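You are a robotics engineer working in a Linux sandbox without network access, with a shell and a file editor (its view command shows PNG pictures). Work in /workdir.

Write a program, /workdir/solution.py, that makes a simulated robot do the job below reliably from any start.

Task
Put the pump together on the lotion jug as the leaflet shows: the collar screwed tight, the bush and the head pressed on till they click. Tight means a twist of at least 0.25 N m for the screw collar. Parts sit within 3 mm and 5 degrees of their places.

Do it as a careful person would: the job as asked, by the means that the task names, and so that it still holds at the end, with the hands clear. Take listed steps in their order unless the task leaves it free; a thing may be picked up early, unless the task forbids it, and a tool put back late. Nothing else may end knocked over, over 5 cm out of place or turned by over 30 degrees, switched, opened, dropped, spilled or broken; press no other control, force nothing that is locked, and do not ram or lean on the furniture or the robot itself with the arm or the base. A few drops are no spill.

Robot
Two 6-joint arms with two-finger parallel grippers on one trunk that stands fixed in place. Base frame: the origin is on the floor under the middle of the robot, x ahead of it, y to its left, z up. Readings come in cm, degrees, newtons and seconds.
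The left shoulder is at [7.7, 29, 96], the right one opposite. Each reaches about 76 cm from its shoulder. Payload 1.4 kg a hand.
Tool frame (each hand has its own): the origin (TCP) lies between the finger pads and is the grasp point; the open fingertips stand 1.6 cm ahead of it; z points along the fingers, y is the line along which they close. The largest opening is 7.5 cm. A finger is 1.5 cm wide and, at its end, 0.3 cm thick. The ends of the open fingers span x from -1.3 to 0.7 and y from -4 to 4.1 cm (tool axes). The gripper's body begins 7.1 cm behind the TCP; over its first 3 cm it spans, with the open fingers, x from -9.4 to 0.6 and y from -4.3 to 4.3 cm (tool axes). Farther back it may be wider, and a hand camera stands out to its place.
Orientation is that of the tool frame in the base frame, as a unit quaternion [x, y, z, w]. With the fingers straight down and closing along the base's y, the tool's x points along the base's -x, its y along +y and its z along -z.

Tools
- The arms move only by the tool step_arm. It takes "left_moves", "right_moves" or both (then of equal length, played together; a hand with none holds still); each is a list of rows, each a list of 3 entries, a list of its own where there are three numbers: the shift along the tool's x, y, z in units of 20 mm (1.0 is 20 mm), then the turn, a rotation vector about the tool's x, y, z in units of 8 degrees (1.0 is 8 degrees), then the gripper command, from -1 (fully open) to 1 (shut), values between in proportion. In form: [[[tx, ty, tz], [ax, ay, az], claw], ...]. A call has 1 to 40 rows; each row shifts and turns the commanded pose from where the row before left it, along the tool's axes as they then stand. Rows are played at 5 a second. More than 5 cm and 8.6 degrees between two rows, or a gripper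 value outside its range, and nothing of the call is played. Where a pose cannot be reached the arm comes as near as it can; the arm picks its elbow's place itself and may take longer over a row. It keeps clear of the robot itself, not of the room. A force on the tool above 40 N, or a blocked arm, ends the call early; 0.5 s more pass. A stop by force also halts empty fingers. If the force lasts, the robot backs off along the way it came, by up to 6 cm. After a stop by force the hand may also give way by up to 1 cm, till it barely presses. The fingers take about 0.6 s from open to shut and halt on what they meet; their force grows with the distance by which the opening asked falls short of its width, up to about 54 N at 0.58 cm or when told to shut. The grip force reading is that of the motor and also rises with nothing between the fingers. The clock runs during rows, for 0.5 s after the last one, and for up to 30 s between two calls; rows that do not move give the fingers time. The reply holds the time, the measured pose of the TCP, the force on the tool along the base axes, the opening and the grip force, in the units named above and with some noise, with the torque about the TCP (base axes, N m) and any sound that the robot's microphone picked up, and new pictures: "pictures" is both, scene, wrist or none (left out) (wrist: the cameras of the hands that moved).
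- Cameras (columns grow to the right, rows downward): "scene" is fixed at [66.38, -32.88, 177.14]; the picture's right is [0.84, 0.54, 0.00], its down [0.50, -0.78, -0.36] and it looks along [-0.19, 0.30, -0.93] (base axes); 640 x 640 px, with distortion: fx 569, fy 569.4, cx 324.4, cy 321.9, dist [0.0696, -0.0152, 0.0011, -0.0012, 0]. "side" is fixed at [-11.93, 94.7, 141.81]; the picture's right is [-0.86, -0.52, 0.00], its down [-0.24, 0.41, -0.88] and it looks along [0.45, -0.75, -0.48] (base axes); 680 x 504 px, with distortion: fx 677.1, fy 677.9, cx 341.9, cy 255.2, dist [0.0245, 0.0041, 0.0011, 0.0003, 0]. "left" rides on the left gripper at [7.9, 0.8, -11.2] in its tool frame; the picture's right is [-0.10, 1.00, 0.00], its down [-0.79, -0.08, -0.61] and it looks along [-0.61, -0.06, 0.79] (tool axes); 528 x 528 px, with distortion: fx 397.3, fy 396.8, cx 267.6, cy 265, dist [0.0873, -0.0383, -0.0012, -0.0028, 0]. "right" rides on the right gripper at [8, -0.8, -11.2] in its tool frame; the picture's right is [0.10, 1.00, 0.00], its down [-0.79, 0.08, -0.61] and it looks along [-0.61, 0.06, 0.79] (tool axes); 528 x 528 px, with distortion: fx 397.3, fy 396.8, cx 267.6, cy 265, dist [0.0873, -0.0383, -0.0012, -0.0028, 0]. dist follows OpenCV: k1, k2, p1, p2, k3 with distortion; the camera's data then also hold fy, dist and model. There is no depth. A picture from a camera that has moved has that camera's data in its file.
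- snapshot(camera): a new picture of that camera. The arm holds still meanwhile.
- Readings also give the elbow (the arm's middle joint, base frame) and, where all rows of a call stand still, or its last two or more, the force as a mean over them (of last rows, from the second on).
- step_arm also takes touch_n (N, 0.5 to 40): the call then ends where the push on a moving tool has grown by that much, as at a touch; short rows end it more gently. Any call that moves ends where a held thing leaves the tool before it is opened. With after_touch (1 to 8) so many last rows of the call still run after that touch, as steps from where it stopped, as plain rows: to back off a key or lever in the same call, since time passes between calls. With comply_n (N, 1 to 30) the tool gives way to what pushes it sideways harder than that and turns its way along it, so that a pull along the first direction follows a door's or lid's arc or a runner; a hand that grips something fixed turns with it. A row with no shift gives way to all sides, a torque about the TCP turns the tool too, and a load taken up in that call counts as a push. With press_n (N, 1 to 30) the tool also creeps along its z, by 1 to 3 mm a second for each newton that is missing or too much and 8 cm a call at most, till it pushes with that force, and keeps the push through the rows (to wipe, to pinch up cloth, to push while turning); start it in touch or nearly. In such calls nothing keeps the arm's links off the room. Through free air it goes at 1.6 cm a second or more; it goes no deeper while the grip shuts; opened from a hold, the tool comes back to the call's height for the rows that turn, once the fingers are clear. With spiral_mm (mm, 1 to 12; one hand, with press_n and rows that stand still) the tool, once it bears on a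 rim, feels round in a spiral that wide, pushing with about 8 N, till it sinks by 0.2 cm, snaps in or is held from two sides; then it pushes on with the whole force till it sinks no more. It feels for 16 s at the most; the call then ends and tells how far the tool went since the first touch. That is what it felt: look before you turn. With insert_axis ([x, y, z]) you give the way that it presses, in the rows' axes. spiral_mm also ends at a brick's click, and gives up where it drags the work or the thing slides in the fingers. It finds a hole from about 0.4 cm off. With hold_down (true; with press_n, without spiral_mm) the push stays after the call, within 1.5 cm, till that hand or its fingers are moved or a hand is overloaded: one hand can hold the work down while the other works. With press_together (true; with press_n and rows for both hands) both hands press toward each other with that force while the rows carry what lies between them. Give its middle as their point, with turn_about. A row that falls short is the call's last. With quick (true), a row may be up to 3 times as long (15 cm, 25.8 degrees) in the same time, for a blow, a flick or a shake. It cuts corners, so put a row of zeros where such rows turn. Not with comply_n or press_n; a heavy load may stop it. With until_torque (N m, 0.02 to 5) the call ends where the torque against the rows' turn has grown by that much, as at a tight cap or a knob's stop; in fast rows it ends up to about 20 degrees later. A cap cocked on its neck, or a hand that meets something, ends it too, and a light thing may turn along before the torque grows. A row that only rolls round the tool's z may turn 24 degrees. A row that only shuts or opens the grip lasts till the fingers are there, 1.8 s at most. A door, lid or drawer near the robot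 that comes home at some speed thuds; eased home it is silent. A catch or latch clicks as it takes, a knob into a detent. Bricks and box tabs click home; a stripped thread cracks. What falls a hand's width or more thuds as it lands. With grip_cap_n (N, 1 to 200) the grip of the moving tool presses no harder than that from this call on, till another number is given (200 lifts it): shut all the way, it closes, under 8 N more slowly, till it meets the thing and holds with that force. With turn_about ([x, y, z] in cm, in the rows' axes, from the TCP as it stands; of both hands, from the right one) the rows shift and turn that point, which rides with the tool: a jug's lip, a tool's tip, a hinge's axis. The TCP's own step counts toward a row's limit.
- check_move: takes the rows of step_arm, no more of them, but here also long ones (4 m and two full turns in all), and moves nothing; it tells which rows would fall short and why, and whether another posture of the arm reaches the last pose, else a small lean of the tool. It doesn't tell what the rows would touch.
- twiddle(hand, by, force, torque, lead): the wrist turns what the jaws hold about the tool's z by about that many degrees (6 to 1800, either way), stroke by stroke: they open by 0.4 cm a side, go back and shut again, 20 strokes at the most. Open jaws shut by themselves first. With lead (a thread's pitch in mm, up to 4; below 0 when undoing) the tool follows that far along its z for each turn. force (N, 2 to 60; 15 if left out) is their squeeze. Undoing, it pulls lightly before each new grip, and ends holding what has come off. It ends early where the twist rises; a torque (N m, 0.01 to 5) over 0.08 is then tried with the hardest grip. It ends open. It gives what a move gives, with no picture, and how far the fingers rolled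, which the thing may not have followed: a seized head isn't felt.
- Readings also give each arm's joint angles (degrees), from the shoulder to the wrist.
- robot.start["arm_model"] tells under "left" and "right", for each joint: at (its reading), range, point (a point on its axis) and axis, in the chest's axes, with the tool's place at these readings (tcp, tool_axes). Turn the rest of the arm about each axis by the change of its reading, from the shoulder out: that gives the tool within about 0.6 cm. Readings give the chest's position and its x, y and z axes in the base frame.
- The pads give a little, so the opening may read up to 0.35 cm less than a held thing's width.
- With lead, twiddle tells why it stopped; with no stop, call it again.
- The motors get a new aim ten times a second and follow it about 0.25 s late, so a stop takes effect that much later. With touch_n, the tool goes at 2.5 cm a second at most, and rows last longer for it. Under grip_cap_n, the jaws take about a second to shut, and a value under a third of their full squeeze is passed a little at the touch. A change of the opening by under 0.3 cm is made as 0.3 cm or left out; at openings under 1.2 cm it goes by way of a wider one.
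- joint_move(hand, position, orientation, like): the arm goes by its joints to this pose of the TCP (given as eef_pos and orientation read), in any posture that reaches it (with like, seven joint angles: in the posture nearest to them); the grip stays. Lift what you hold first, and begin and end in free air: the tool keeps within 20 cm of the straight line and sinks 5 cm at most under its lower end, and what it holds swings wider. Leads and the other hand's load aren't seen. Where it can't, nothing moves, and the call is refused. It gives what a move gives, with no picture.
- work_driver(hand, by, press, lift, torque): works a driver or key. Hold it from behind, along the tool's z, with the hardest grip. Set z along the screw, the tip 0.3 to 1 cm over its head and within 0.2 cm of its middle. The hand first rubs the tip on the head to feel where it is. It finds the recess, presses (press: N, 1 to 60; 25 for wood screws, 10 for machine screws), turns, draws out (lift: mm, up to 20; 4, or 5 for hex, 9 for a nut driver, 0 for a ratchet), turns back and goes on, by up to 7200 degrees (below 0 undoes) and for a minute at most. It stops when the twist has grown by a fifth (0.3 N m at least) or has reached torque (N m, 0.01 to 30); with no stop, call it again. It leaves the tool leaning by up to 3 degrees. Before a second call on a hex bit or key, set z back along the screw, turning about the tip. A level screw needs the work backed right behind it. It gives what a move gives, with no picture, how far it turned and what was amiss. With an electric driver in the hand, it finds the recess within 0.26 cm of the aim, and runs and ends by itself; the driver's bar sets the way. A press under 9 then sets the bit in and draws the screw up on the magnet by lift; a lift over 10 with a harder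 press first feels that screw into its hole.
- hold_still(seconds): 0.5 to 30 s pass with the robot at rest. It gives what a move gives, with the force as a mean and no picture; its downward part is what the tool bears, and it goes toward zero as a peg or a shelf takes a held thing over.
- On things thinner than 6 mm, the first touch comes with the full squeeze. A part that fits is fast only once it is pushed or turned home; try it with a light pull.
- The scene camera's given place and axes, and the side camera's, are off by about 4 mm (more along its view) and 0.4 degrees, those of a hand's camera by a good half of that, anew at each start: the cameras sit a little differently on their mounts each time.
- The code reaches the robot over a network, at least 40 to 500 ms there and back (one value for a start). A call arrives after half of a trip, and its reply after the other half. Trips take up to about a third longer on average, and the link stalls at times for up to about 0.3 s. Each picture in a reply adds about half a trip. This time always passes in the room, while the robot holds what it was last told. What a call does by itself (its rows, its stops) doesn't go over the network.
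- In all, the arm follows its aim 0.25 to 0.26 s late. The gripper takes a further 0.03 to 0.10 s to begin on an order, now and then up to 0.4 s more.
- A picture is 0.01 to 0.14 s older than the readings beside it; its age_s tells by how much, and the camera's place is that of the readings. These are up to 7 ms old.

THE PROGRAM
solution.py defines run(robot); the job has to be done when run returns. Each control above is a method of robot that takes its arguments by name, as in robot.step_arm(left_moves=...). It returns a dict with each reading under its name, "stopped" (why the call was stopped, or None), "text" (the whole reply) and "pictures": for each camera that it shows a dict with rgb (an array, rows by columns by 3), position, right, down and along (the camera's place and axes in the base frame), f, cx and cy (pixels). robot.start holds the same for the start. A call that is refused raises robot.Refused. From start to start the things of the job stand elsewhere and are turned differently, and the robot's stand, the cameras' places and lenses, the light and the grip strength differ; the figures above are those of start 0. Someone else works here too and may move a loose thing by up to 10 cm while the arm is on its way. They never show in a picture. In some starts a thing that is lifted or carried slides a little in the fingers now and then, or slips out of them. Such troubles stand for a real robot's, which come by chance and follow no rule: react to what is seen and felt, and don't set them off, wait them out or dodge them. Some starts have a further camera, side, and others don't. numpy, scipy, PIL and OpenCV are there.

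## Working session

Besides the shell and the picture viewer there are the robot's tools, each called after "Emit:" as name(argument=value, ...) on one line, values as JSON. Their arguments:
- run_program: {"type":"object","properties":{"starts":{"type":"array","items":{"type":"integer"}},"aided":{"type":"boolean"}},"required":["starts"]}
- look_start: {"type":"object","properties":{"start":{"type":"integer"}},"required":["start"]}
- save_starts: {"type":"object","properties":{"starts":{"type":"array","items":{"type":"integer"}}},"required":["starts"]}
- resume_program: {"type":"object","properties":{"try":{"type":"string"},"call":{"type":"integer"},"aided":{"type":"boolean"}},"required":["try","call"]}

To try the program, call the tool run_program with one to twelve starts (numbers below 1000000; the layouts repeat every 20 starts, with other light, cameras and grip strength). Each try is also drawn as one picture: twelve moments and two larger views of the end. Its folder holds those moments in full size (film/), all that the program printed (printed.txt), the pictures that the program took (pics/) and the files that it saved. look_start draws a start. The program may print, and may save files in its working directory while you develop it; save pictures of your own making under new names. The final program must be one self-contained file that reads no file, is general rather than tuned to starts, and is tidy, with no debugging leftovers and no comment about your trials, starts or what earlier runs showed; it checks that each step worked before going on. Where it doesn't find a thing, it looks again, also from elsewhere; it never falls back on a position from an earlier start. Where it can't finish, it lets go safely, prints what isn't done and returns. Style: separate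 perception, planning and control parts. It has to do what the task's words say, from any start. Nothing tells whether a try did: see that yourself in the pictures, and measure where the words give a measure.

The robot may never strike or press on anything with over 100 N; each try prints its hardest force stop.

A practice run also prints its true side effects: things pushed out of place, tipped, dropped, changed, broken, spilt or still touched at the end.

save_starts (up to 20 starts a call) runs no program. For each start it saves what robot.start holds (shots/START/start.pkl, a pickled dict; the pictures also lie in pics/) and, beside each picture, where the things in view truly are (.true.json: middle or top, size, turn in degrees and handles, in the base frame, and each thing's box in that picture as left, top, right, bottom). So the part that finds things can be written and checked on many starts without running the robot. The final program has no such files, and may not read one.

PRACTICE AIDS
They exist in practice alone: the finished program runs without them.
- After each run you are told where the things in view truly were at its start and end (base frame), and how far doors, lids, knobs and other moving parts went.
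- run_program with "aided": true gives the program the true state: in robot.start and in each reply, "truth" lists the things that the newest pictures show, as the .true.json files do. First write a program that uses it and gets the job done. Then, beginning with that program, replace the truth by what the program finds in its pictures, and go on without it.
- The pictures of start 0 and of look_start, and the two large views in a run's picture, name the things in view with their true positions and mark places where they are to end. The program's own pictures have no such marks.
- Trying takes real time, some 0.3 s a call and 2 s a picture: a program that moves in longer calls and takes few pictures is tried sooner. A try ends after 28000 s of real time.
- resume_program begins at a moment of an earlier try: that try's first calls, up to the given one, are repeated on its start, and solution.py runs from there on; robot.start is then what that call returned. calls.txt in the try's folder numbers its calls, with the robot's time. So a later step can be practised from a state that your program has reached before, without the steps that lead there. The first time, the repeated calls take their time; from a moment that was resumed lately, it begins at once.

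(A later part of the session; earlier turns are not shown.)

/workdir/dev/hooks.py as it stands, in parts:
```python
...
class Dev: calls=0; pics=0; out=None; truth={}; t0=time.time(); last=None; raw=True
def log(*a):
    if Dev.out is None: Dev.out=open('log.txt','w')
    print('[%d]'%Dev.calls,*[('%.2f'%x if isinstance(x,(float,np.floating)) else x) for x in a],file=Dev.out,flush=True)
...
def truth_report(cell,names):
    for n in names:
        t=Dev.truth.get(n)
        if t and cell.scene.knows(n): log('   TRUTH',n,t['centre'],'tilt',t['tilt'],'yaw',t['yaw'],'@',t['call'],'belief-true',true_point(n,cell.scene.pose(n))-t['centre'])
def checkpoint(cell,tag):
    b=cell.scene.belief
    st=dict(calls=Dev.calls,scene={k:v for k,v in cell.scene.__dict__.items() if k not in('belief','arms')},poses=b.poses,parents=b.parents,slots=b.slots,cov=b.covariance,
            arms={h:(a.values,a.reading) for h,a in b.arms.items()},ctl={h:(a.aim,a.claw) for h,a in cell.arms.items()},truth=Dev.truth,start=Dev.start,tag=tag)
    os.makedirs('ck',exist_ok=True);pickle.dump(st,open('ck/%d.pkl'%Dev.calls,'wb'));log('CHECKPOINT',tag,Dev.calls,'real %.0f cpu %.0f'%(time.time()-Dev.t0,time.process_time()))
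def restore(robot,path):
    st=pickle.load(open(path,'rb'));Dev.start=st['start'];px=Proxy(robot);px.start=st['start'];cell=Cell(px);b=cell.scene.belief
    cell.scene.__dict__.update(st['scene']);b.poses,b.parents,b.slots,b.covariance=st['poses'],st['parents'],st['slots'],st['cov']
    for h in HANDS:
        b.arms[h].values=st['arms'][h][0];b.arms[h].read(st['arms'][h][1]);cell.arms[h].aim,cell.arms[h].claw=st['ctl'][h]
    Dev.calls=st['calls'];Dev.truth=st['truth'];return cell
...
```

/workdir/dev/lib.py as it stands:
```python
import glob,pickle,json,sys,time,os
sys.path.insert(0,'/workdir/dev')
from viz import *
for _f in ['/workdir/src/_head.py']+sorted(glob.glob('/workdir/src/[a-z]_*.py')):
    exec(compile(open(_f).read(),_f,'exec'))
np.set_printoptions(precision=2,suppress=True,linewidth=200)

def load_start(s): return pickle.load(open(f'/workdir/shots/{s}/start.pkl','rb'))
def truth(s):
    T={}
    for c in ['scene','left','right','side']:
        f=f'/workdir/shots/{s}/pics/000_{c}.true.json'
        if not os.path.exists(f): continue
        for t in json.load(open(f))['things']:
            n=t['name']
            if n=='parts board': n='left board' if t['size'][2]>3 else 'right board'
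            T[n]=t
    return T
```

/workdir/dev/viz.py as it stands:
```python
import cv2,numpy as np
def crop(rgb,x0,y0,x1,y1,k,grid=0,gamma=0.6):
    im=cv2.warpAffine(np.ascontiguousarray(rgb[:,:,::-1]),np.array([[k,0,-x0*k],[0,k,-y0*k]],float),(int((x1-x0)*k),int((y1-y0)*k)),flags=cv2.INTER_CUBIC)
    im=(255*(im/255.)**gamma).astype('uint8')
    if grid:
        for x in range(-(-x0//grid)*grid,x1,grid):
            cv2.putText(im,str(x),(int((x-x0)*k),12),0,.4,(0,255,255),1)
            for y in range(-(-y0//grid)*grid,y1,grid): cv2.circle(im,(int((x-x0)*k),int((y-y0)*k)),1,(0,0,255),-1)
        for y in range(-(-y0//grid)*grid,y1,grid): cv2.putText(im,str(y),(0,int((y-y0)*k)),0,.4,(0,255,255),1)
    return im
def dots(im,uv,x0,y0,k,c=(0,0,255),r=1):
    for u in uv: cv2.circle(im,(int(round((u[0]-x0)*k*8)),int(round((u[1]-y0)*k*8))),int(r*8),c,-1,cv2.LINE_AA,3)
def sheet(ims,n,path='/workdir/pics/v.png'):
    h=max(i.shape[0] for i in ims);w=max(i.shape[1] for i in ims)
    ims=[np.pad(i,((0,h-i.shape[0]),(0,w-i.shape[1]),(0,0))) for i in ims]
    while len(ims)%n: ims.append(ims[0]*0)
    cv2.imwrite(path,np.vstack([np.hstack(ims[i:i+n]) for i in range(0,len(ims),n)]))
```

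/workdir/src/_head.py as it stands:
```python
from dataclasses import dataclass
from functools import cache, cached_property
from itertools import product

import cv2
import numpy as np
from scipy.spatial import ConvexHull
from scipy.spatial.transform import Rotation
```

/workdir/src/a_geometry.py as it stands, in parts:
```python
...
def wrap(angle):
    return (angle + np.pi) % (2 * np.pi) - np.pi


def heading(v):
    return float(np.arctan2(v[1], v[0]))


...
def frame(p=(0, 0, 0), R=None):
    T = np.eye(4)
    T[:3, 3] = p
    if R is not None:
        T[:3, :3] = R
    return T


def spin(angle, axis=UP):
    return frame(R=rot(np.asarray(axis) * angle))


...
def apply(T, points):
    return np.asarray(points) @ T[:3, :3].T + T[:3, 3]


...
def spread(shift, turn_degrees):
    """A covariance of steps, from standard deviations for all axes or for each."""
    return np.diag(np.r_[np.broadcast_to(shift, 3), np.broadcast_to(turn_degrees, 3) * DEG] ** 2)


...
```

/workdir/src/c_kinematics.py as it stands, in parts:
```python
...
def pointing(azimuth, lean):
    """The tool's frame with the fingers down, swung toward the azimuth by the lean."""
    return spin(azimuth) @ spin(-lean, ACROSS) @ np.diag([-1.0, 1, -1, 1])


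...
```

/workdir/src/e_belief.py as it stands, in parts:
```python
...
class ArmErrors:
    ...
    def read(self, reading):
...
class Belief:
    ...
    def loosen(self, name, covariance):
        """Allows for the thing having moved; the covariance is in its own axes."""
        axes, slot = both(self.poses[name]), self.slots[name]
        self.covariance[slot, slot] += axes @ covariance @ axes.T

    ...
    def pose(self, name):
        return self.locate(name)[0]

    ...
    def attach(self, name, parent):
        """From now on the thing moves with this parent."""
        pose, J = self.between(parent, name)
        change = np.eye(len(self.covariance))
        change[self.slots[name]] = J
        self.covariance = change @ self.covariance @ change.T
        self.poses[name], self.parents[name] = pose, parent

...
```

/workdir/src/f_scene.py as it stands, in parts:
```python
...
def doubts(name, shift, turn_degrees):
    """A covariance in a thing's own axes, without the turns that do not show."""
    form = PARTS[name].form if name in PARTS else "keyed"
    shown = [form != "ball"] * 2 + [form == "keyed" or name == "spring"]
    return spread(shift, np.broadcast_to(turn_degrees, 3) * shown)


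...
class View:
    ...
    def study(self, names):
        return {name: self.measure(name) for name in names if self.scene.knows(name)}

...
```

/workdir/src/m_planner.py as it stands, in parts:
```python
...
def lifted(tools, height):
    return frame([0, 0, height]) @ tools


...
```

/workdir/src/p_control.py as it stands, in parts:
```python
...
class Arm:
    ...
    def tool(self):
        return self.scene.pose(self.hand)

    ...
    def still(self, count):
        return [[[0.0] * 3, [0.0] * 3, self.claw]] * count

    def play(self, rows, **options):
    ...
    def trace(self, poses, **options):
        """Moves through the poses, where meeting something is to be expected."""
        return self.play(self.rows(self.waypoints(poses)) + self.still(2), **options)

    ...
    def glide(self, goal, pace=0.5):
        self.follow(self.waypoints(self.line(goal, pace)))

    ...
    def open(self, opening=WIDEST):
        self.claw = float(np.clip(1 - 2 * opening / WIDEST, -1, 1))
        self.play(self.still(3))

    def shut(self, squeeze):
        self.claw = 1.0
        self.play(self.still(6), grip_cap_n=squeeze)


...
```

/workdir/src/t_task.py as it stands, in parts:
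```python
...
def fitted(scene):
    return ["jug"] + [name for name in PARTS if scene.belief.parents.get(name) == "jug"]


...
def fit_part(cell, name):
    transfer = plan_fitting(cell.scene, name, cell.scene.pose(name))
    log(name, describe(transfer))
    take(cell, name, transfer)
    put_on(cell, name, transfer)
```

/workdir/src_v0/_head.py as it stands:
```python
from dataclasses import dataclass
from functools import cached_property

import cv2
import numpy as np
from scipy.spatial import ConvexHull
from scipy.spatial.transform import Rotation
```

```bash
cd /workdir/runs/013* && pwd && tail -n +17 log.txt | grep -v ' move ' | cut -c1-200
```

```text
/workdir/runs/013_start6
[15] gasket l 1.5 -100/20>-40/20 h0.6 w0.6
[18]   look left holder 0.80/1/135, left board 0.70/10/255, jug? 0.89/1/11, gasket 0.79/3/320
[20]   look left holder 0.71/0/78, left board 0.67/4/243, gasket 0.77/2/320
[22]   look left holder? 0.98/0/38, left board 0.71/1/227, gasket 0.64/4/320
[24]   look left holder? 1.00/0/34, left board 0.70/2/219, gasket 0.62/3/320
[24] grasp error [-0.08 -0.03  0.03  0.23 -0.1  -0.13]
[25] opening 0.61
[27]   look left holder 0.72/0/102, left board 0.68/2/253, gasket 0.93/3/320
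[29]   look right holder 0.98/0/45, jug 0.66/3/320
[31]   look left gasket 0.88/0/320, jug 0.75/3/320
[32]   look right gasket 0.66/1/176, jug 0.62/1/320
[34] before look [ 0.2  -0.04]
[35]   look left gasket 0.91/1/320, jug 0.68/1/320
[36]   look right gasket 0.59/1/169, jug 0.59/2/320
[36] miss [ 0.09 -0.13] tilt 0.21 doubt [0.02 0.02 0.02 0.34 0.31 0.27]
[38] before look [-0.09 -0.09]
[39]   look left gasket 0.88/1/320, jug 0.70/1/320
[40]   look right gasket 0.68/0/167, jug 0.57/1/320
[40] miss [-0.   -0.07] tilt 0.10 doubt [0.02 0.02 0.02 0.33 0.3  0.25]
[42] before look [-0.04  0.05]
[43]   look left gasket 0.89/0/320, jug 0.71/1/320
[44]   look right gasket 0.69/0/169, jug 0.57/0/320
[44] miss [-0.09  0.01] tilt 0.17 doubt [0.02 0.02 0.02 0.33 0.31 0.24]
[46] before look [ 0.04 -0.05]
[47]   look left gasket 0.86/1/320, jug 0.68/1/320
[48]   look right gasket 0.64/0/167, jug 0.56/1/320
[48] miss [ 0.01 -0.06] tilt 0.27 doubt [0.02 0.02 0.02 0.33 0.3  0.23]
[50] before look [ 0.09 -0.04]
[51]   look left gasket 0.89/0/320, jug 0.71/1/320
[52]   look right gasket 0.68/0/169, jug 0.57/0/320
[52] miss [ 0.12 -0.03] tilt 0.17 doubt [0.02 0.02 0.02 0.32 0.3  0.23]
[54]   look right jug 0.57/1/320, gasket 0.78/1/174
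[55]   look left jug 0.69/2/320, gasket 0.87/4/320
[57]   look right jug 0.60/0/320, gasket 0.87/1/273
[58]   look left jug 0.70/2/320, gasket 0.89/4/320
[58] left gasket at [-0.12  0.01  0.15] tilt 0.32
[58]    TRUTH jug [42.5, -3.0, 80.9] tilt 0 yaw -90.00 @ 58 belief-true [-0.02 -0.03 -0.05]
[58]    TRUTH gasket [42.4, -3.0, 86.8] tilt 0 yaw -42.00 @ 58 belief-true [-0.04 -0.01 -0.05]
[58] CHECKPOINT gasket 58 real 51 cpu 5
[58] barrel l 2.7 15/4>-40/80 h3.4 w3.2
[62]   look left left board 0.90/8/320, barrel 0.27/1/320, barrel 0.89/4/320
[64]   look left left board 0.88/4/301, barrel 0.90/1/320
[66]   look left left board 0.86/2/196, barrel 0.83/0/320
[68]   look left left board 0.80/2/132, barrel 0.83/0/320
[68] grasp error [ 0.05  0.1   0.07 -0.24 -0.01  0.28]
[69] opening 3.12
[71]   look left left board 0.84/7/314, barrel 0.86/15/280
[73]   look right holder 0.88/2/173, jug 0.59/1/320, gasket 0.79/1/280
[75]   look left barrel 0.72/0/254, jug 0.73/3/152, gasket 0.79/3/246
[76]   look right barrel 0.65/2/279, jug 0.55/3/320, gasket 0.73/1/261
[78] before look [-0.09 -0.2 ]
[79]   look left barrel 0.73/1/221, jug 0.48/3/320, gasket 0.82/2/179
[80]   look right barrel 0.62/1/288, jug 0.56/0/320, gasket 0.73/1/223
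[80] miss [-0.06 -0.11] tilt 0.25 doubt [0.02 0.02 0.01 0.24 0.25 0.25]
[82] before look [ 0.05 -0.19]
[83]   look left barrel 0.73/1/213, jug 0.46/0/320, gasket 0.78/0/180
[84]   look right barrel 0.64/1/274, jug 0.56/0/320, gasket 0.77/1/210
[84] miss [-0.07 -0.22] tilt 0.46 doubt [0.02 0.02 0.01 0.24 0.26 0.24]
[86] before look [0.27 0.12]
[87]   look left barrel 0.72/0/216, jug 0.46/1/320, gasket 0.81/1/179
[88]   look right barrel 0.65/3/278, jug 0.55/1/320, gasket 0.72/1/207
[88] miss [0.09 0.06] tilt 0.36 doubt [0.02 0.02 0.01 0.24 0.25 0.23]
[90] before look [0.24 0.15]
[91]   look left barrel 0.71/1/215, jug! 0.41/1/320, gasket 0.65/1/232
[92]   look right barrel 0.64/1/279, jug 0.56/0/320, gasket 0.72/0/201
[92] miss [0.18 0.15] tilt 0.76 doubt [0.02 0.02 0.02 0.24 0.26 0.23]
[94] before look [0.11 0.02]
[95]   look left barrel 0.71/1/212, jug 0.46/0/320, gasket 0.84/1/179
[96]   look right barrel 0.62/1/275, jug 0.57/0/320, gasket 0.77/1/202
[96] miss [-0.03 -0.  ] tilt 0.51 doubt [0.02 0.02 0.01 0.23 0.26 0.22]
[98]   look left barrel 0.50/0/149, jug! 0.34/7/317, gasket 0.59/13/163
[99]   look right barrel 0.40/3/302, barrel 0.68/3/295, jug! 0.35/3/320, gasket 0.34/0/185, gasket 0.58/6/155
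[99] down None [-0.7   0.33] 5.94
[101]   look right jug 0.54/6/320, gasket 0.47/2/120, barrel 0.55/1/141
[102]   look left jug 0.52/15/263, gasket 0.48/4/162, barrel 0.33/1/129, barrel 0.64/1/98
[104]   look right jug 0.58/1/320, gasket 0.71/2/86, barrel 0.49/5/258
[105]   look left jug 0.55/2/320, gasket 0.65/1/111, barrel 0.49/3/173
[105] left barrel at [-0.03 -0.03 -5.06] tilt 0.40
[105]    TRUTH jug [42.6, -3.1, 80.9] tilt 0 yaw -90.00 @ 105 belief-true [-0.06 -0.02 -0.05]
[105]    TRUTH gasket [42.5, -3.1, 86.8] tilt 0 yaw -44.00 @ 105 belief-true [ 0.07 -0.1  -0.55]
[105]    TRUTH barrel [42.6, -3.1, 82.2] tilt 0 yaw 72.00 @ 105 belief-true [-0.09 -0.05 -0.66]
[105] CHECKPOINT barrel 105 real 99 cpu 9
[105] steel ball l 0.4 -50/0>-40/20 h7.9 w1.4
[109]   look left holder? 0.41/2/27, left board 0.96/6/230, steel ball 0.54/3/62
[111]   look left left board 0.96/8/217, steel ball 0.57/0/73
[113]   look left left board 0.96/7/236, steel ball 0.67/1/82
[115]   look left left board 0.95/1/221, steel ball 0.78/1/82
[115] grasp error [-0.18 -0.    0.14  0.24  0.12  0.01]
[116] opening 1.27
[118]   look left left board 0.95/6/225, steel ball 0.86/1/66
[120]   look right holder 0.97/0/36, jug 0.57/1/320, gasket 0.59/0/86, barrel 0.33/0/267, barrel 0.80/5/269
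[122]   look left steel ball 0.67/0/66, jug 0.75/3/320, gasket 0.54/1/103, barrel 0.87/3/289
[123]   look right steel ball 0.67/2/25, jug 0.60/1/320, gasket 0.65/1/134, barrel 0.73/0/271
[125] before look [-0.04  0.01]
[126]   look left steel ball 0.84/0/65, jug 0.76/3/320, gasket 0.59/1/128, barrel 0.85/1/248
[127]   look right steel ball 0.28/0/27, steel ball 0.58/12/46, jug 0.59/1/320, gasket 0.61/1/136, barrel 0.70/0/241
[127] miss [ 0.49 -0.35] tilt 0.00 doubt [0.07 0.27 0.12 0.31 0.33 0.23]
[129] before look [-0.   -0.11]
[130]   look left steel ball 0.32/5/79, steel ball 0.59/14/65, jug 0.77/3/320, gasket 0.65/0/136, barrel 0.86/1/280
[131]   look right steel ball 0.67/1/25, jug 0.57/1/320, gasket 0.61/1/136, barrel 0.67/0/275
[131] miss [-0.6   0.27] tilt 0.00 doubt [0.05 0.02 0.04 0.27 0.28 0.21]
[133] before look [ 0.4  -0.09]
[134]   look left steel ball 0.83/1/64, jug 0.78/2/320, gasket 0.64/0/137, barrel 0.84/1/239
[135]   look right steel ball? 0.32/1/24, steel ball? 0.46/6/36, jug 0.56/0/320, gasket 0.66/1/135, barrel 0.67/0/255
[135] miss [ 0.31 -0.23] tilt 0.00 doubt [0.06 0.02 0.05 0.25 0.26 0.21]
[137] before look [ 0.1  -0.14]
[138]   look left steel ball 0.86/0/64, jug 0.74/3/320, gasket 0.67/0/137, barrel 0.83/0/241
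[139]   look right steel ball 0.58/1/24, jug 0.58/1/320, gasket 0.67/0/135, barrel 0.66/0/247
[139] miss [ 0.24 -0.14] tilt 0.00 doubt [0.04 0.02 0.03 0.23 0.24 0.2 ]
[141] before look [ 0.14 -0.07]
[142]   look left steel ball 0.81/0/64, jug 0.75/2/320, gasket 0.69/1/140, barrel 0.81/1/240
[143]   look right steel ball 0.65/1/27, jug 0.56/0/320, gasket 0.70/0/134, barrel 0.68/0/245
[143] miss [ 0.16 -0.15] tilt 0.00 doubt [0.03 0.02 0.03 0.22 0.23 0.19]
[145]   look right jug 0.57/0/320, gasket 0.66/1/138, barrel 0.72/5/253
[146]   look left jug 0.76/1/320, gasket 0.69/0/140, barrel 0.78/14/279
[148]   look right jug 0.58/1/320, gasket 0.61/1/135, barrel 0.72/3/276
[149]   look left jug 0.79/2/320, gasket 0.75/0/116, barrel 0.85/7/292
[149] left steel ball at [-0.03 -0.03 -5.4 ] tilt 21.04
[149]    TRUTH jug [42.6, -3.1, 80.9] tilt 0 yaw -90.00 @ 149 belief-true [-0.04 -0.04 -0.05]
[149]    TRUTH gasket [42.5, -3.0, 86.8] tilt 0 yaw -47.00 @ 149 belief-true [ 0.07 -0.23 -0.53]
[149]    TRUTH barrel [42.5, -3.0, 82.2] tilt 0 yaw 68.00 @ 149 belief-true [ 0.04 -0.15 -0.04]
[149]    TRUTH steel ball [42.5, -3.0, 81.2] tilt 139 yaw 76.00 @ 149 belief-true [ 0.03 -0.17  0.  ]
[149] CHECKPOINT steel ball 149 real 137 cpu 13
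[149] spring l 0.4 -3/20>-40/20 h4.8 w2.5
[153]   look left left board 0.73/4/320, spring 0.74/5/320
[155]   look left left board 0.72/5/320, spring 0.75/6/320
[157]   look left left board 0.71/2/320, spring 0.69/12/320
[159]   look left left board 0.72/2/320, spring 0.62/11/320
[159] grasp error [ 0.06  0.05  0.04 -0.05 -0.33  0.06]
[160] opening 2.38
[162]   look left left board 0.76/2/320, spring 0.56/5/320
[164]   look right holder 1.00/0/43, jug 0.65/1/320, gasket 0.60/2/126, barrel 0.81/6/289
[166]   look left spring 0.60/2/320, jug 0.79/4/320, gasket 0.72/0/128, barrel 0.84/9/300
[167]   look right spring! 0.40/4/320, spring! 0.45/2/320, jug 0.67/1/320, gasket 0.64/2/126, barrel 0.77/3/290
[169] before look [0.09 0.02]
[170]   look left spring 0.62/0/320, jug 0.78/2/320, gasket 0.76/0/132, barrel 0.76/5/287
[171]   look right spring! 0.38/7/320, spring! 0.49/4/320, jug 0.66/0/320, gasket 0.62/2/125, barrel 0.64/0/290
[171] miss [ 0.04 -0.13] tilt 0.36 doubt [0.04 0.02 0.04 0.38 0.34 7.15]
[173] before look [ 0.07 -0.04]
[174]   look left spring 0.60/0/320, jug 0.78/2/320, gasket 0.70/0/134, barrel 0.76/5/289
[175]   look right spring! 0.38/10/320, spring! 0.52/8/320, jug 0.66/1/320, gasket 0.62/1/129, barrel 0.65/1/288
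[175] miss [ 0.06 -0.1 ] tilt 0.16 doubt [0.04 0.02 0.04 0.37 0.34 6.67]
[177] before look [ 0.   -0.06]
[178]   look left spring 0.62/0/320, jug 0.78/2/320, gasket 0.71/0/134, barrel 0.79/1/289
[179]   look right spring! 0.36/9/320, spring! 0.50/6/320, jug 0.65/0/320, gasket 0.60/1/130, barrel 0.67/0/289
[179] miss [ 0.04 -0.07] tilt 0.29 doubt [0.04 0.02 0.04 0.37 0.34 6.27]
[181] before look [-0.09 -0.02]
[182]   look left spring 0.61/0/320, jug 0.77/2/320, gasket 0.67/0/136, barrel 0.76/1/291
[183]   look right spring! 0.31/1/320, spring! 0.48/3/320, jug 0.64/0/320, gasket 0.58/1/129, barrel 0.67/0/289
[183] miss [ 0.   -0.03] tilt 0.28 doubt [0.04 0.02 0.04 0.37 0.34 5.94]
[185]   look left spring 0.55/3/320, jug 0.75/2/320, gasket 0.66/0/144, barrel 0.77/0/259
[186]   look right spring? 0.23/2/153, spring? 0.48/1/140, jug 0.63/1/320, gasket 0.66/2/130, barrel 0.65/0/255
[186] down None [ 0.09 -0.1 ] 4.87
[188]   look right jug 0.65/1/320, gasket 0.63/1/131, barrel 0.69/0/225
[189]   look left jug 0.75/9/320, gasket 0.70/0/138, barrel 0.84/1/279
[191]   look right jug 0.65/1/320, gasket 0.61/1/131, barrel 0.78/1/289
[192]   look left jug 0.81/1/320, gasket 0.71/0/129, barrel 0.85/1/292, spring? 0.87/0/27
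[192] left spring at [-0.05 -0.   -3.2 ] tilt 0.00
[192]    TRUTH jug [42.6, -3.1, 80.9] tilt 0 yaw -90.00 @ 192 belief-true [-0.05 -0.09 -0.05]
[192]    TRUTH gasket [42.5, -3.0, 86.7] tilt 0 yaw -47.00 @ 192 belief-true [ 0.06 -0.27 -0.43]
[192]    TRUTH barrel [42.6, -3.1, 82.1] tilt 0 yaw 69.00 @ 192 belief-true [-0.08 -0.09  0.06]
[192]    TRUTH steel ball [42.6, -3.1, 81.2] tilt 146 yaw 74.00 @ 192 belief-true [-0.08 -0.12  0.  ]
[192]    TRUTH spring [42.6, -3.0, 83.4] tilt 0 yaw -116.00 @ 192 belief-true [-0.1  -0.19  0.  ]
[192] CHECKPOINT spring 192 real 189 cpu 18
[192] piston l 0.1 -10/20>-40/20 h0.2 w1.8
[196]   look left left board 0.80/2/201, piston 0.82/1/320
[198]   look left left board 0.79/3/208, piston 0.86/4/320
[200]   look left left board 0.85/3/196, piston 0.87/5/320
[202]   look left left board 0.84/4/192, piston 0.87/3/320
[202] grasp error [-0.38 -0.02 -0.12  0.16  0.71 -0.06]
[203] opening 1.67
[205]   look left left board 0.79/0/171, piston 0.82/0/310
[207]   look right holder 0.72/0/31, jug 0.65/2/320, gasket 0.70/0/135, barrel 0.82/0/276
[209]   look left piston 0.80/0/305, jug 0.79/2/320, gasket 0.73/1/142, barrel 0.84/1/303, spring? 0.93/0/41
[210]   look right piston 0.72/0/235, jug 0.60/0/320, gasket 0.68/0/136, barrel 0.78/0/276
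[212] before look [ 0.04 -0.1 ]
[213]   look left piston 0.78/0/307, jug 0.78/1/320, gasket 0.72/0/129, barrel 0.84/1/229
[214]   look right piston 0.68/1/229, jug 0.58/1/320, gasket 0.70/1/136, barrel 0.78/0/225
[214] miss [-0.   -0.18] tilt 0.58 doubt [0.02 0.02 0.02 0.22 0.32 0.21]
[216] before look [-0.04 -0.02]
[217]   look left piston 0.80/0/308, jug 0.80/1/320, gasket 0.73/0/133, barrel 0.83/3/238, spring? 0.75/0/23
[218]   look right piston 0.70/0/228, jug 0.58/0/320, gasket 0.66/0/136, barrel 0.76/1/227
[218] miss [-0.02 -0.06] tilt 0.26 doubt [0.02 0.02 0.02 0.22 0.31 0.2 ]
[220] before look [-0.03 -0.18]
[221]   look left piston 0.76/0/308, jug 0.80/2/320, gasket 0.75/0/128, barrel 0.82/1/233, spring? 0.11/3/11
[222]   look right piston 0.72/0/228, jug 0.58/0/320, gasket 0.68/1/135, barrel 0.76/0/224
[222] miss [ 0.08 -0.13] tilt 0.45 doubt [0.02 0.02 0.02 0.22 0.31 0.19]
[224] before look [0.08 0.01]
[225]   look left piston 0.80/0/303, jug 0.79/0/320, gasket 0.76/0/131, barrel 0.79/2/240, spring? 0.65/0/23
[226]   look right piston 0.70/0/225, jug 0.60/0/320, gasket 0.67/1/135, barrel 0.77/0/229
[226] miss [ 0.03 -0.07] tilt 0.53 doubt [0.02 0.02 0.02 0.22 0.31 0.19]
[228] before look [0.14 0.  ]
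[229]   look left piston 0.79/0/303, jug 0.80/1/320, gasket 0.73/0/136, barrel 0.83/2/233, spring? 0.69/0/13
[230]   look right piston 0.68/0/228, jug 0.62/1/320, gasket 0.69/0/135, barrel 0.78/1/225
[230] miss [ 0.05 -0.1 ] tilt 0.63 doubt [0.02 0.02 0.02 0.22 0.3  0.18]
[232]   look left piston 0.74/1/140, jug 0.79/1/320, gasket 0.67/0/141, barrel 0.44/0/252, barrel 0.87/0/253
[233]   look right piston? 0.80/0/39, jug 0.63/0/320, gasket 0.68/0/130, barrel 0.76/1/244
[233] down None [ 0.06 -0.06] -0.00
[235]   look right jug 0.60/1/320, gasket 0.69/1/130, barrel 0.74/1/244, piston? 0.73/0/37
[236]   look left jug 0.79/1/320, gasket 0.68/0/137, barrel 0.85/0/256, piston 0.81/1/190
[238]   look right jug 0.64/0/320, gasket 0.66/0/131, barrel 0.79/0/243, piston 0.66/0/145
[239]   look left jug 0.81/0/320, gasket 0.75/0/121, barrel 0.81/1/264, piston 0.77/1/204
[239] left piston at [-0.17  0.14  2.53] tilt 0.02
[239]    TRUTH jug [42.6, -3.1, 80.9] tilt 0 yaw -90.00 @ 239 belief-true [-0.02 -0.08 -0.05]
[239]    TRUTH gasket [42.5, -3.0, 86.8] tilt 0 yaw -47.00 @ 239 belief-true [ 0.08 -0.26 -0.52]
[239]    TRUTH barrel [42.5, -3.0, 82.2] tilt 0 yaw 68.00 @ 239 belief-true [-0.02 -0.1  -0.04]
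[239]    TRUTH steel ball [42.5, -3.0, 81.2] tilt 146 yaw 73.00 @ 239 belief-true [ 0.05 -0.2   0.  ]
[239]    TRUTH spring [42.5, -2.9, 83.4] tilt 0 yaw -117.00 @ 239 belief-true [ 0.03 -0.28  0.  ]
[239]    TRUTH piston [42.4, -2.9, 89.2] tilt 0 yaw -137.00 @ 239 belief-true [ 0.   -0.13 -0.07]
[239] CHECKPOINT piston 239 real 234 cpu 21
```

```bash
cd /workdir
grep -E '^\[(9[3-9]|100)\]   move' runs/013_start6/log.txt | cut -c1-200; grep -o "[a-z_ ]*: " runs/013_start6/replies.txt | sort | uniq -c | sort -n | head -8; grep -E '^\[(97|100|144|187)\]' runs/013_start6/replies.txt | sed 's/left_eef.*left_force/left_force/; s/left_joint angles.*chest axes//' | cut -c1-330
cat > solution.py <<'EOF'
exec(open('/workdir/dev/lib.py').read());exec(compile(open('/workdir/dev/hooks.py').read(),'hooks','exec'))
def run(robot):
    try:
        cell=restore(robot,'/workdir/runs/013_start6/ck/239.pkl');Dev.raw=False;sc=cell.scene
        sc.belief.put('gasket',frame([0,0,.15]),doubts('gasket',(.1,.1,.02),.3),'jug')
        fit_part(cell,'bush');truth_report(cell,fitted(sc));checkpoint(cell,'bush laid')
        arm=cell.arms['right'];R=arm.tool[:3,:3]
        arm.open(2.15)
        def goal(h):
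            top=apply(sc.pose('bush'),[0,0,.9])
            return frame(top+[0,0,h],R)@frame([-.6,0,-1.46])
        def look():
            for h in HANDS: cell.look(h).study(fitted(sc))
        arm.glide(goal(4.5));look();arm.glide(goal(3.8),.2);look();arm.glide(goal(.4),.2);look();log(gap(arm.tool,goal(.4)))
        checkpoint(cell,'over bush')
        for f in (6,12,18,24,30):
            r=arm.play(arm.still(10),press_n=f,insert_axis=(-arm.tool[2,:3]).tolist());log(f,r['stopped'],r['right_mean force'],r['right_eef_pos'],[k for k in r if not k.startswith(('left','right'))])
            sc.belief.loosen('bush',doubts('bush',(.05,.05,.3),1));look();truth_report(cell,['bush','piston'])
        arm.glide(goal(5));look();truth_report(cell,fitted(sc));checkpoint(cell,'bush')
    except Exception: log(traceback.format_exc())
EOF
```

```text
[93]   move l 7 dq [-0.31 -2.36 -0.38  2.23 -0.19 -0.64] err [-0.09 -0.18 -0.17 -0.03 -0.13 -0.06] xyz [ 0.1  -0.03  0.26] F [-0.2  0.2 -3. ]
[94]   move l 9 dq [ 0.05  2.47  0.55 -2.57  0.03  0.04] err [ 0.29  0.2   0.1   0.22  0.18 -0.04] xyz [-0.2  -0.07 -0.32] F [-0.2 -0.9  1.1]
[97]   move l 17 dq [ 0.04  6.93  0.46 -7.39  0.04  0.01] err [ 0.15 -0.43  0.16 -4.9   0.29 -0.03] xyz [ 0.39 -0.42  2.25] F [-4.7  3.5  8. ]
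    118  chest axes: 
    118  chest position: 
    118  left_eef_pos: 
    118  left_elbow: 
    118  left_force: 
    118  left_ft_torque: 
    118  left_grasp_force: 
    118  left_grip_width: 
[97] step_arm {'left_moves': 17, 'pictures': 'none', 'touch_n': 10} time: 179.7 | left_force: [-4.7, 3.5, 8.0] | left_mean force: [-3.72, 3.52, 7.67] | left_ft_torque: [0.06, 0.09, 0.0] | left_grip_width: 3.1 | left_grasp_force: 26.9 | : [[1.0, 0.0, 0.0002], [0.0, 1.0, -0.0001], [-0.0002, 0.0001, 1.0]]
[100] step_arm {'left_moves': 3, 'pictures': 'none'} time: 182.4 | left_force: [0.0, 1.6, 2.6] | left_mean force: [-1.26, 1.87, 3.06] | left_ft_torque: [-0.02, 0.03, 0.01] | left_grip_width: 4.2 | left_grasp_force: 0.0 | : [[1.0, 0.0, 0.0], [0.0, 1.0, 0.0], [0.0, 0.0, 1.0]]
[144] step_arm {'left_moves': 3, 'pictures': 'none'} time: 257.8 | left_force: [-0.1, 0.6, 0.0] | left_mean force: [-0.07, -0.28, -0.03] | left_ft_torque: [0.02, 0.03, -0.01] | left_grip_width: 2.38 | left_grasp_force: 0.0 | : [[1.0, 0.0, 0.0], [0.0, 1.0, 0.0], [0.0, 0.0, 1.0]]
[187] step_arm {'left_moves': 3, 'pictures': 'none'} time: 330.5 | left_force: [-2.4, 0.9, -0.3] | left_mean force: [-0.76, 1.08, 1.32] | left_ft_torque: [0.03, 0.02, 0.01] | left_grip_width: 3.48 | left_grasp_force: 0.1 | : [[1.0, 0.0, 0.0], [0.0, 1.0, 0.0], [0.0, 0.0, 1.0]]
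```

Emit:
resume_program(try="013_start6", call=239, aided=true)

```text
start 6: the program ran to its end; ended at 531 s after 75 calls; force stops 0; side effects: none; picture: runs/014_start6/film.png
truly, at the start (base frame, cm): neck gasket middle [36.0, 24.0, 75.7], turned -97.0 degrees; pump barrel middle [44.1, 28.6, 76.5], turned 105.0 degrees; steel ball middle [54.5, 27.8, 75.5], turned 71.0 degrees; pump spring middle [36.0, 29.4, 77.0], turned -79.0 degrees; pump piston middle [52.3, 18.9, 78.3], turned -106.0 degrees; blue ball middle [37.2, -40.5, 75.4], turned -159.0 degrees; lock clip middle [46.2, -31.6, 75.8], turned 147.0 degrees; guide bush middle [40.6, -20.0, 75.3], turned 119.0 degrees; screw collar middle [50.0, -19.8, 75.8], turned -69.0 degrees; pump head middle [54.7, -28.1, 76.2], turned -88.0 degrees; lotion jug middle [42.5, -3.0, 80.9], turned -90.0 degrees; jug holder middle [42.5, -3.0, 75.5], turned -90.0 degrees; parts board middle [48.3, -33.3, 75.0], turned -86.0 degrees; parts board middle [43.8, 30.1, 76.1], turned -97.0 degrees
truly, at the end (base frame, cm): neck gasket middle [42.5, -3.0, 86.8], turned -47.0 degrees; pump barrel middle [42.6, -2.9, 82.2], turned 68.0 degrees; steel ball middle [42.6, -2.9, 81.2], turned 73.0 degrees; pump spring middle [42.6, -2.9, 83.4], turned -117.0 degrees; pump piston middle [42.6, -2.9, 89.2], turned -136.0 degrees; blue ball middle [37.2, -40.5, 75.4], turned -159.0 degrees; lock clip middle [46.2, -31.6, 75.8], turned 147.0 degrees; guide bush middle [42.6, -2.9, 88.3], turned 89.0 degrees; screw collar middle [50.0, -19.8, 75.8], turned -69.0 degrees; pump head middle [54.7, -28.1, 76.2], turned -88.0 degrees; lotion jug middle [42.6, -3.1, 80.9], turned -90.0 degrees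; jug holder middle [42.5, -3.0, 75.5], turned -90.0 degrees; parts board middle [48.3, -33.3, 75.0], turned -86.0 degrees; leaflet middle [78.0, 0.6, 87.3], turned -95.0 degrees; parts board middle [43.8, 30.1, 76.1], turned -97.0 degrees
```

```bash
cd /workdir/runs/014* && pwd && grep -v ' look ' log.txt | cut -c1-200
```

```text
/workdir/runs/014_start6
[239] bush r 0.6 51/14>30/20 h0.7 w3.2
[249] grasp error [-0.11  0.09 -0.   -0.01  0.28 -0.23]
[250] opening 3.10
[261] miss [-0.01  0.08] tilt 0.22 doubt [0.02 0.02 0.02 0.42 0.45 0.36]
[265] miss [0.05 0.07] tilt 0.26 doubt [0.02 0.02 0.03 0.41 0.44 0.36]
[269] miss [-0.15 -0.03] tilt 0.11 doubt [0.02 0.02 0.02 0.41 0.43 0.35]
[273] miss [-0.03  0.08] tilt 0.22 doubt [0.02 0.02 0.02 0.4  0.43 0.35]
[277] miss [0.03 0.01] tilt 0.15 doubt [0.02 0.02 0.02 0.4  0.42 0.34]
[280] down None [-0.14 -0.1 ] 0.80
[286] left bush at [-0.1   0.13  1.82] tilt 0.06
[286]    TRUTH jug [42.6, -3.1, 80.9] tilt 0 yaw -90.00 @ 286 belief-true [-0.02 -0.03 -0.05]
[286]    TRUTH gasket [42.5, -3.0, 86.8] tilt 0 yaw -47.00 @ 286 belief-true [ 0.12 -0.09 -0.03]
[286]    TRUTH barrel [42.5, -3.0, 82.2] tilt 0 yaw 68.00 @ 286 belief-true [-0.04 -0.04 -0.05]
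[286]    TRUTH steel ball [42.5, -3.0, 81.2] tilt 146 yaw 73.00 @ 286 belief-true [ 0.05 -0.16  0.  ]
[286]    TRUTH spring [42.5, -2.9, 83.4] tilt 0 yaw -117.00 @ 286 belief-true [ 0.03 -0.23  0.  ]
[286]    TRUTH piston [42.4, -2.9, 89.2] tilt 0 yaw -136.00 @ 286 belief-true [-0.   -0.09 -0.08]
[286]    TRUTH bush [42.5, -3.0, 88.4] tilt 0 yaw 89.00 @ 286 belief-true [-0.02  0.    0.02]
[286] CHECKPOINT bush laid 286 real 212 cpu 5
[296] [-0.16 -0.1   0.04 -0.    0.    0.  ]
[296] CHECKPOINT over bush 296 real 219 cpu 6
[297] 6 None [-1.65, -1.4, 6.3] [42.64, -2.76, 90.97] ['stopped', 'text', 'time', 'chest position', 'chest axes', 'truth', 'pictures']
[299]    TRUTH bush [42.5, -2.9, 88.4] tilt 0 yaw 89.00 @ 299 belief-true [-0.02 -0.09 -0.07]
[299]    TRUTH piston [42.4, -2.9, 89.1] tilt 0 yaw -136.00 @ 299 belief-true [-0.   -0.08  0.02]
[300] 12 None [-1.19, -1.56, 12.72] [42.65, -2.75, 90.91] ['stopped', 'text', 'time', 'chest position', 'chest axes', 'truth', 'pictures']
[302]    TRUTH bush [42.5, -2.9, 88.4] tilt 1 yaw 89.00 @ 302 belief-true [-0.   -0.08 -0.07]
[302]    TRUTH piston [42.5, -2.9, 89.1] tilt 0 yaw -136.00 @ 302 belief-true [-0.1  -0.08  0.02]
[303] 18 None [-1.78, -1.62, 17.79] [42.69, -2.69, 90.74] ['stopped', 'text', 'time', 'chest position', 'chest axes', 'truth', 'pictures']
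[305]    TRUTH bush [42.6, -2.9, 88.4] tilt 3 yaw 89.00 @ 305 belief-true [-0.06 -0.05 -0.09]
[305]    TRUTH piston [42.5, -2.9, 89.1] tilt 0 yaw -136.00 @ 305 belief-true [-0.1  -0.08  0.02]
[306] SOUND snap
[306] 24 None [-3.49, -2.86, 23.69] [42.62, -2.79, 90.58] ['stopped', 'text', 'time', 'chest position', 'chest axes', 'heard', 'truth', 'pictures']
[308]    TRUTH bush [42.5, -2.9, 88.3] tilt 0 yaw 89.00 @ 308 belief-true [ 0.03 -0.07 -0.  ]
[308]    TRUTH piston [42.5, -2.9, 89.1] tilt 0 yaw -136.00 @ 308 belief-true [-0.1  -0.08  0.02]
[309] 30 None [-5.11, -4.16, 27.98] [42.43, -2.88, 89.87] ['stopped', 'text', 'time', 'chest position', 'chest axes', 'truth', 'pictures']
[311]    TRUTH bush [42.6, -2.9, 88.3] tilt 0 yaw 89.00 @ 311 belief-true [-0.25 -0.19 -0.9 ]
[311]    TRUTH piston [42.5, -2.9, 89.1] tilt 0 yaw -136.00 @ 311 belief-true [-0.12 -0.11 -0.93]
[314]    TRUTH jug [42.6, -3.1, 80.9] tilt 0 yaw -90.00 @ 314 belief-true [-0.02 -0.03 -0.05]
[314]    TRUTH gasket [42.5, -3.0, 86.8] tilt 0 yaw -47.00 @ 314 belief-true [-0.14 -0.06 -0.71]
[314]    TRUTH barrel [42.6, -2.9, 82.2] tilt 0 yaw 68.00 @ 314 belief-true [-0.14 -0.12 -0.05]
[314]    TRUTH steel ball [42.6, -2.9, 81.2] tilt 146 yaw 73.00 @ 314 belief-true [-0.05 -0.25  0.  ]
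[314]    TRUTH spring [42.6, -2.9, 83.4] tilt 0 yaw -117.00 @ 314 belief-true [-0.07 -0.23  0.  ]
[314]    TRUTH piston [42.6, -2.9, 89.2] tilt 0 yaw -136.00 @ 314 belief-true [-0.11 -0.03 -0.13]
[314]    TRUTH bush [42.6, -2.9, 88.3] tilt 0 yaw 89.00 @ 314 belief-true [ 0.02  0.   -0.08]
[314] CHECKPOINT bush 314 real 246 cpu 9
```

```bash
cd /workdir
grep -E '^\[(306|309)\]' runs/014_start6/replies.txt | sed 's/left_eef.*right_eef/right_eef/; s/right_joint angles.*chest axes//' | cut -c1-430
cat > solution.py <<'EOF'
exec(open('/workdir/dev/lib.py').read());exec(compile(open('/workdir/dev/hooks.py').read(),'hooks','exec'))
def run(robot):
    try:
        cell=restore(robot,'/workdir/runs/014_start6/ck/314.pkl');Dev.raw=False;sc=cell.scene
        sc.belief.put('gasket',frame([0,0,.15]),doubts('gasket',(.1,.1,.02),.3),'jug')
        fit_part(cell,'collar');truth_report(cell,['collar']);checkpoint(cell,'collar held')
        arm=cell.arms['right']
        def rep(tag,r):
            cell.look('left').study(fitted(sc)+['collar']);t=Dev.truth['collar']
            log(tag,r['stopped'],r.get('heard'),'F',np.array(r['right_mean force']),'M',r['right_ft_torque'],'z',r['right_eef_pos'][2],'open',arm.opening,'TRUE',t['centre'],t['yaw'],t['tilt'],'jug',Dev.truth['jug']['yaw'])
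        rep('press',arm.play(arm.still(10),press_n=4,insert_axis=(-arm.tool[2,:3]).tolist()))
        checkpoint(cell,'collar down')
        def turn(a,drop=0,**o):
            c=frame(sc.pose('collar')[:3,3]);n=int(abs(a)/4)+1
            return arm.trace([lifted(c@spin(a*DEG*(k+1)/n)@inv(c)@arm.tool,-drop*(k+1)/n) for k in range(n)],**o)
        for k in range(16):
            rep('turn',r:=turn(-70 if k else -35,.06,until_torque=.3))
            arm.open(7.0);sc.belief.attach('collar','jug');sc.belief.loosen('collar',doubts('collar',.1,1));rep('open',Dev.last)
            if r['stopped']: break
            turn(70);arm.shut(54);sc.belief.attach('collar','right');sc.belief.loosen('collar',doubts('collar',.1,1))
            if k%2: checkpoint(cell,'stroke')
    except Exception: log(traceback.format_exc())
EOF
```

```text
[306] step_arm {'right_moves': 10, 'pictures': 'none', 'press_n': 24, 'insert_axis': [0.3734474705367323, -0.00555921485936961, 0.9276346704817919]} time: 520.7 | right_eef_pos: [42.62, -2.79, 90.58] | right_orientation: [-0.27, 0.944, 0.063, 0.179] | right_force: [-2.9, -2.7, 23.5] | right_mean force: [-3.49, -2.86, 23.69] | right_ft_torque: [-0.16, 0.04, 0.01] | right_grip_width: 2.15 | right_grasp_force: 0.0 | : [[1.0, 0.0,
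[309] step_arm {'right_moves': 10, 'pictures': 'none', 'press_n': 30, 'insert_axis': [0.3744270062853962, -0.00595274439064739, 0.9272372845169541]} time: 524.8 | right_eef_pos: [42.43, -2.88, 89.87] | right_orientation: [-0.271, 0.944, 0.063, 0.177] | right_force: [-6.8, -5.6, 30.4] | right_mean force: [-5.11, -4.16, 27.98] | right_ft_torque: [-0.17, 0.04, 0.02] | right_grip_width: 2.15 | right_grasp_force: 0.1 | : [[1.0, 0.0
```

Emit:
resume_program(try="014_start6", call=314, aided=true)

```text
start 6: the program ran to its end; ended at 710 s after 79 calls; force stops 0; side effects: pump collar is still touched; pump piston is still touched; picture: runs/015_start6/film.png
truly, at the start (base frame, cm): neck gasket middle [36.0, 24.0, 75.7], turned -97.0 degrees; pump barrel middle [44.1, 28.6, 76.5], turned 105.0 degrees; steel ball middle [54.5, 27.8, 75.5], turned 71.0 degrees; pump spring middle [36.0, 29.4, 77.0], turned -79.0 degrees; pump piston middle [52.3, 18.9, 78.3], turned -106.0 degrees; blue ball middle [37.2, -40.5, 75.4], turned -159.0 degrees; lock clip middle [46.2, -31.6, 75.8], turned 147.0 degrees; guide bush middle [40.6, -20.0, 75.3], turned 119.0 degrees; screw collar middle [50.0, -19.8, 75.8], turned -69.0 degrees; pump head middle [54.7, -28.1, 76.2], turned -88.0 degrees; lotion jug middle [42.5, -3.0, 80.9], turned -90.0 degrees; jug holder middle [42.5, -3.0, 75.5], turned -90.0 degrees; parts board middle [48.3, -33.3, 75.0], turned -86.0 degrees; parts board middle [43.8, 30.1, 76.1], turned -97.0 degrees
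truly, at the end (base frame, cm): neck gasket middle [42.6, -2.9, 86.8], turned -47.0 degrees; pump barrel middle [42.5, -3.1, 82.2], turned 67.0 degrees; pump piston middle [42.5, -2.7, 89.2], turned -141.0 degrees; blue ball middle [37.2, -40.5, 75.4], turned -159.0 degrees; lock clip middle [46.2, -31.6, 75.8], turned 147.0 degrees; guide bush middle [42.5, -2.9, 88.4], turned 88.0 degrees; screw collar middle [42.5, -3.0, 86.8], turned 100.0 degrees; pump head middle [54.7, -28.1, 76.2], turned -88.0 degrees; lotion jug middle [42.5, -3.0, 80.9], turned -92.0 degrees; jug holder middle [42.5, -3.0, 75.5], turned -90.0 degrees; parts board middle [48.3, -33.3, 75.0], turned -86.0 degrees; leaflet middle [78.0, 0.6, 87.3], turned -95.0 degrees; parts board middle [43.8, 30.1, 76.1], turned -97.0 degrees
```

```bash
cd /workdir/runs/015* && pwd && grep -v ' look ' log.txt | cut -c1-200
```

```text
/workdir/runs/015_start6
[314] collar r 0.5 71/9>30/20 h1.0 w5.4
[324] grasp error [-0.17 -0.15  0.17 -0.11 -0.03 -0.16]
[325] opening 5.28
[336] miss [-0.18 -0.01] tilt 0.16 doubt [0.03 0.03 0.04 0.99 0.91 0.19]
[340] miss [-0.05 -0.02] tilt 0.09 doubt [0.03 0.03 0.04 0.99 0.91 0.19]
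[344] miss [-0.01  0.  ] tilt 0.03 doubt [0.03 0.03 0.04 0.99 0.91 0.19]
[347] down None [-0.04  0.12] 1.02
[347]    TRUTH collar [42.5, -3.1, 87.3] tilt 0 yaw -111.00 @ 347 belief-true [ 0.07 -0.02  0.07]
[347] CHECKPOINT collar held 347 real 90 cpu 6
[349] press None None F [ 0.1  -0.06  5.37] M [-0.03, 0.02, 0.03] z 87.65 open 5.28 TRUE [42.5, -3.1, 87.3] -111.00 0 jug -90.00
[349] CHECKPOINT collar down 349 real 93 cpu 6
[351] turn None None F [-4.04 -3.71  5.33] M [0.29, 0.02, 0.12] z 87.55 open 5.28 TRUE [42.5, -3.1, 87.3] -146.00 0 jug -90.00
[353] open None None F [-0.7  -0.81 -0.05] M [-0.02, -0.01, -0.04] z 87.65 open 6.97 TRUE [42.5, -3.1, 87.3] -146.00 0 jug -90.00
[357] turn None None F [-3.05 -2.41  6.66] M [0.46, -0.35, 0.07] z 87.39 open 5.22 TRUE [42.6, -3.0, 87.3] 145.00 0 jug -91.00
[359] open None None F [-0.57 -0.36 -0.09] M [0.01, 0.02, 0.02] z 87.48 open 7.01 TRUE [42.6, -3.0, 87.2] 145.00 0 jug -90.00
[361] CHECKPOINT stroke 361 real 118 cpu 7
[363] turn None None F [-1.45 -0.49  6.1 ] M [0.13, -0.27, 0.06] z 87.12 open 5.21 TRUE [42.5, -2.9, 87.2] 75.00 0 jug -92.00
[365] open None None F [-0.54 -0.53  0.14] M [0.0, -0.03, 0.03] z 87.19 open 6.99 TRUE [42.5, -2.9, 87.2] 75.00 0 jug -92.00
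[369] turn None None F [-4.05 -2.84  3.79] M [0.06, -0.04, 0.08] z 86.77 open 5.21 TRUE [42.6, -3.0, 87.1] 6.00 0 jug -91.00
[371] open None None F [-0.36 -0.34  0.06] M [-0.04, 0.01, -0.01] z 86.87 open 7.01 TRUE [42.6, -3.0, 87.1] 6.00 0 jug -91.00
[373] CHECKPOINT stroke 373 real 140 cpu 8
[375] turn None None F [-3.17 -1.92  3.15] M [-0.1, 0.16, 0.08] z 86.50 open 5.22 TRUE [42.6, -3.0, 87.0] -62.00 0 jug -91.00
[377] open None None F [-0.36 -0.22 -0.31] M [0.0, 0.01, 0.01] z 86.61 open 7.01 TRUE [42.6, -3.0, 87.0] -62.00 0 jug -91.00
[381] turn None None F [-3.39 -4.97  4.99] M [0.36, 0.12, 0.08] z 86.29 open 5.22 TRUE [42.6, -3.0, 86.9] -131.00 0 jug -91.00
[383] open None None F [-0.23  0.26  0.63] M [0.03, 0.01, -0.02] z 86.48 open 7.01 TRUE [42.6, -3.0, 86.9] -131.00 0 jug -91.00
[385] CHECKPOINT stroke 385 real 176 cpu 9
[387] turn None None F [-3.51 -4.37  5.28] M [0.35, 0.1, 0.09] z 86.28 open 5.26 TRUE [42.6, -3.0, 86.8] 159.00 0 jug -91.00
[389] open None None F [-0.32 -0.52  0.22] M [0.01, -0.02, 0.02] z 86.41 open 6.95 TRUE [42.6, -3.0, 86.8] 159.00 0 jug -91.00
[392] STOPPED stopped in row 17 (right hand): the torque grew by the amount asked; the commanded pose is now the measured one
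[393] Traceback (most recent call last):
  File "solution.py", line 17, in run
    rep('turn',r:=turn(-70 if k else -35,.06,until_torque=.3))
    ~~~^^^^^^^^^^^^^^^^^^^^^^^^^^^^^^^^^^^^^^^^^^^^^^^^^^^^^^^
  File "solution.py", line 10, in rep
    log(tag,r['stopped'],r.get('heard'),'F',np.array(r['right_mean force']),'M',r['right_ft_torque'],'z',r['right_eef_pos'][2],'open',arm.opening,'TRUE',t['centre'],t['yaw'],t['tilt'],'jug',Dev.truth[
                                                     ~^^^^^^^^^^^^^^^^^^^^
KeyError: 'right_mean force'
```

```bash
cd /workdir && grep -E '^\[(392)\]' runs/015_start6/replies.txt | sed 's/left_eef.*right_eef/right_eef/; s/right_joint angles.*chest axes//' | cut -c1-530
cat > solution.py <<'EOF'
exec(open('/workdir/dev/lib.py').read());exec(compile(open('/workdir/dev/hooks.py').read(),'hooks','exec'))
def run(robot):
    try:
        cell=restore(robot,'/workdir/runs/015_start6/ck/385.pkl');Dev.raw=False;sc=cell.scene
        arm=cell.arms['right']
        def rep(tag,r):
            cell.look('left').study(fitted(sc));t=Dev.truth['collar']
            log(tag,r['stopped'],r.get('heard'),'F',np.array(r['right_force']),'M',r['right_ft_torque'],'z',r['right_eef_pos'][2],'open',arm.opening,'TRUE',t['centre'],t['yaw'],t['tilt'],'jug',Dev.truth['jug']['yaw'],'bel',sc.pose('collar')[:3,3])
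        def turn(a,drop=0,**o):
            c=frame(sc.pose('collar')[:3,3]);n=int(abs(a)/3)+1
            return arm.trace([lifted(c@spin(a*DEG*(k+1)/n)@inv(c)@arm.tool,-drop*(k+1)/n) for k in range(n)],**o)
        arm.open(7);sc.belief.attach('collar','jug');sc.belief.loosen('collar',doubts('collar',.2,1))
        T=.3
        for k in range(12):
            for h in HANDS: cell.look(h).study(fitted(sc))
            goal=frame(sc.pose('collar')[:3,3]+[0,0,.3])@pointing(65*DEG,15*DEG)@frame([0,0,-.6])
            c=frame(sc.pose('collar')[:3,3]);turn(wrap(heading(goal[:3,1])-heading(arm.tool[:3,1]))/DEG);arm.glide(goal,.2);cell.look('right').study(fitted(sc));arm.glide(goal,.2)
            arm.shut(54)
            r=turn(-70,.08,until_torque=T);rep('turn %.2f'%T,r)
            if r['stopped']:
                rep('hold',arm.play(arm.still(4)));T+=.25
            arm.open(7.0);sc.belief.loosen('collar',doubts('collar',.1,1));sc.belief.loosen('jug',spread((.05,.05,0),(0,0,1)));rep('open',Dev.last)
            checkpoint(cell,'stroke')
            if T>1.7: break
    except Exception: log(traceback.format_exc())
EOF
```

```text
[392] step_arm {'right_moves': 20, 'pictures': 'none', 'until_torque': 0.3} time: 708.9 | right_eef_pos: [43.01, -2.82, 86.4] | right_orientation: [-0.092, 0.983, 0.031, 0.153] | right_force: [0.2, -1.8, 3.2] | right_ft_torque: [0.2, -0.02, -0.03] | right_grip_width: 5.28 | right_grasp_force: 54.8 | : [[1.0, 0.0, 0.0001], [0.0, 1.0, 0.0], [-0.0001, 0.0, 1.0]] | stopped in row 17 (right hand): the torque grew by the amount asked; the commanded pose is now the measured one
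```

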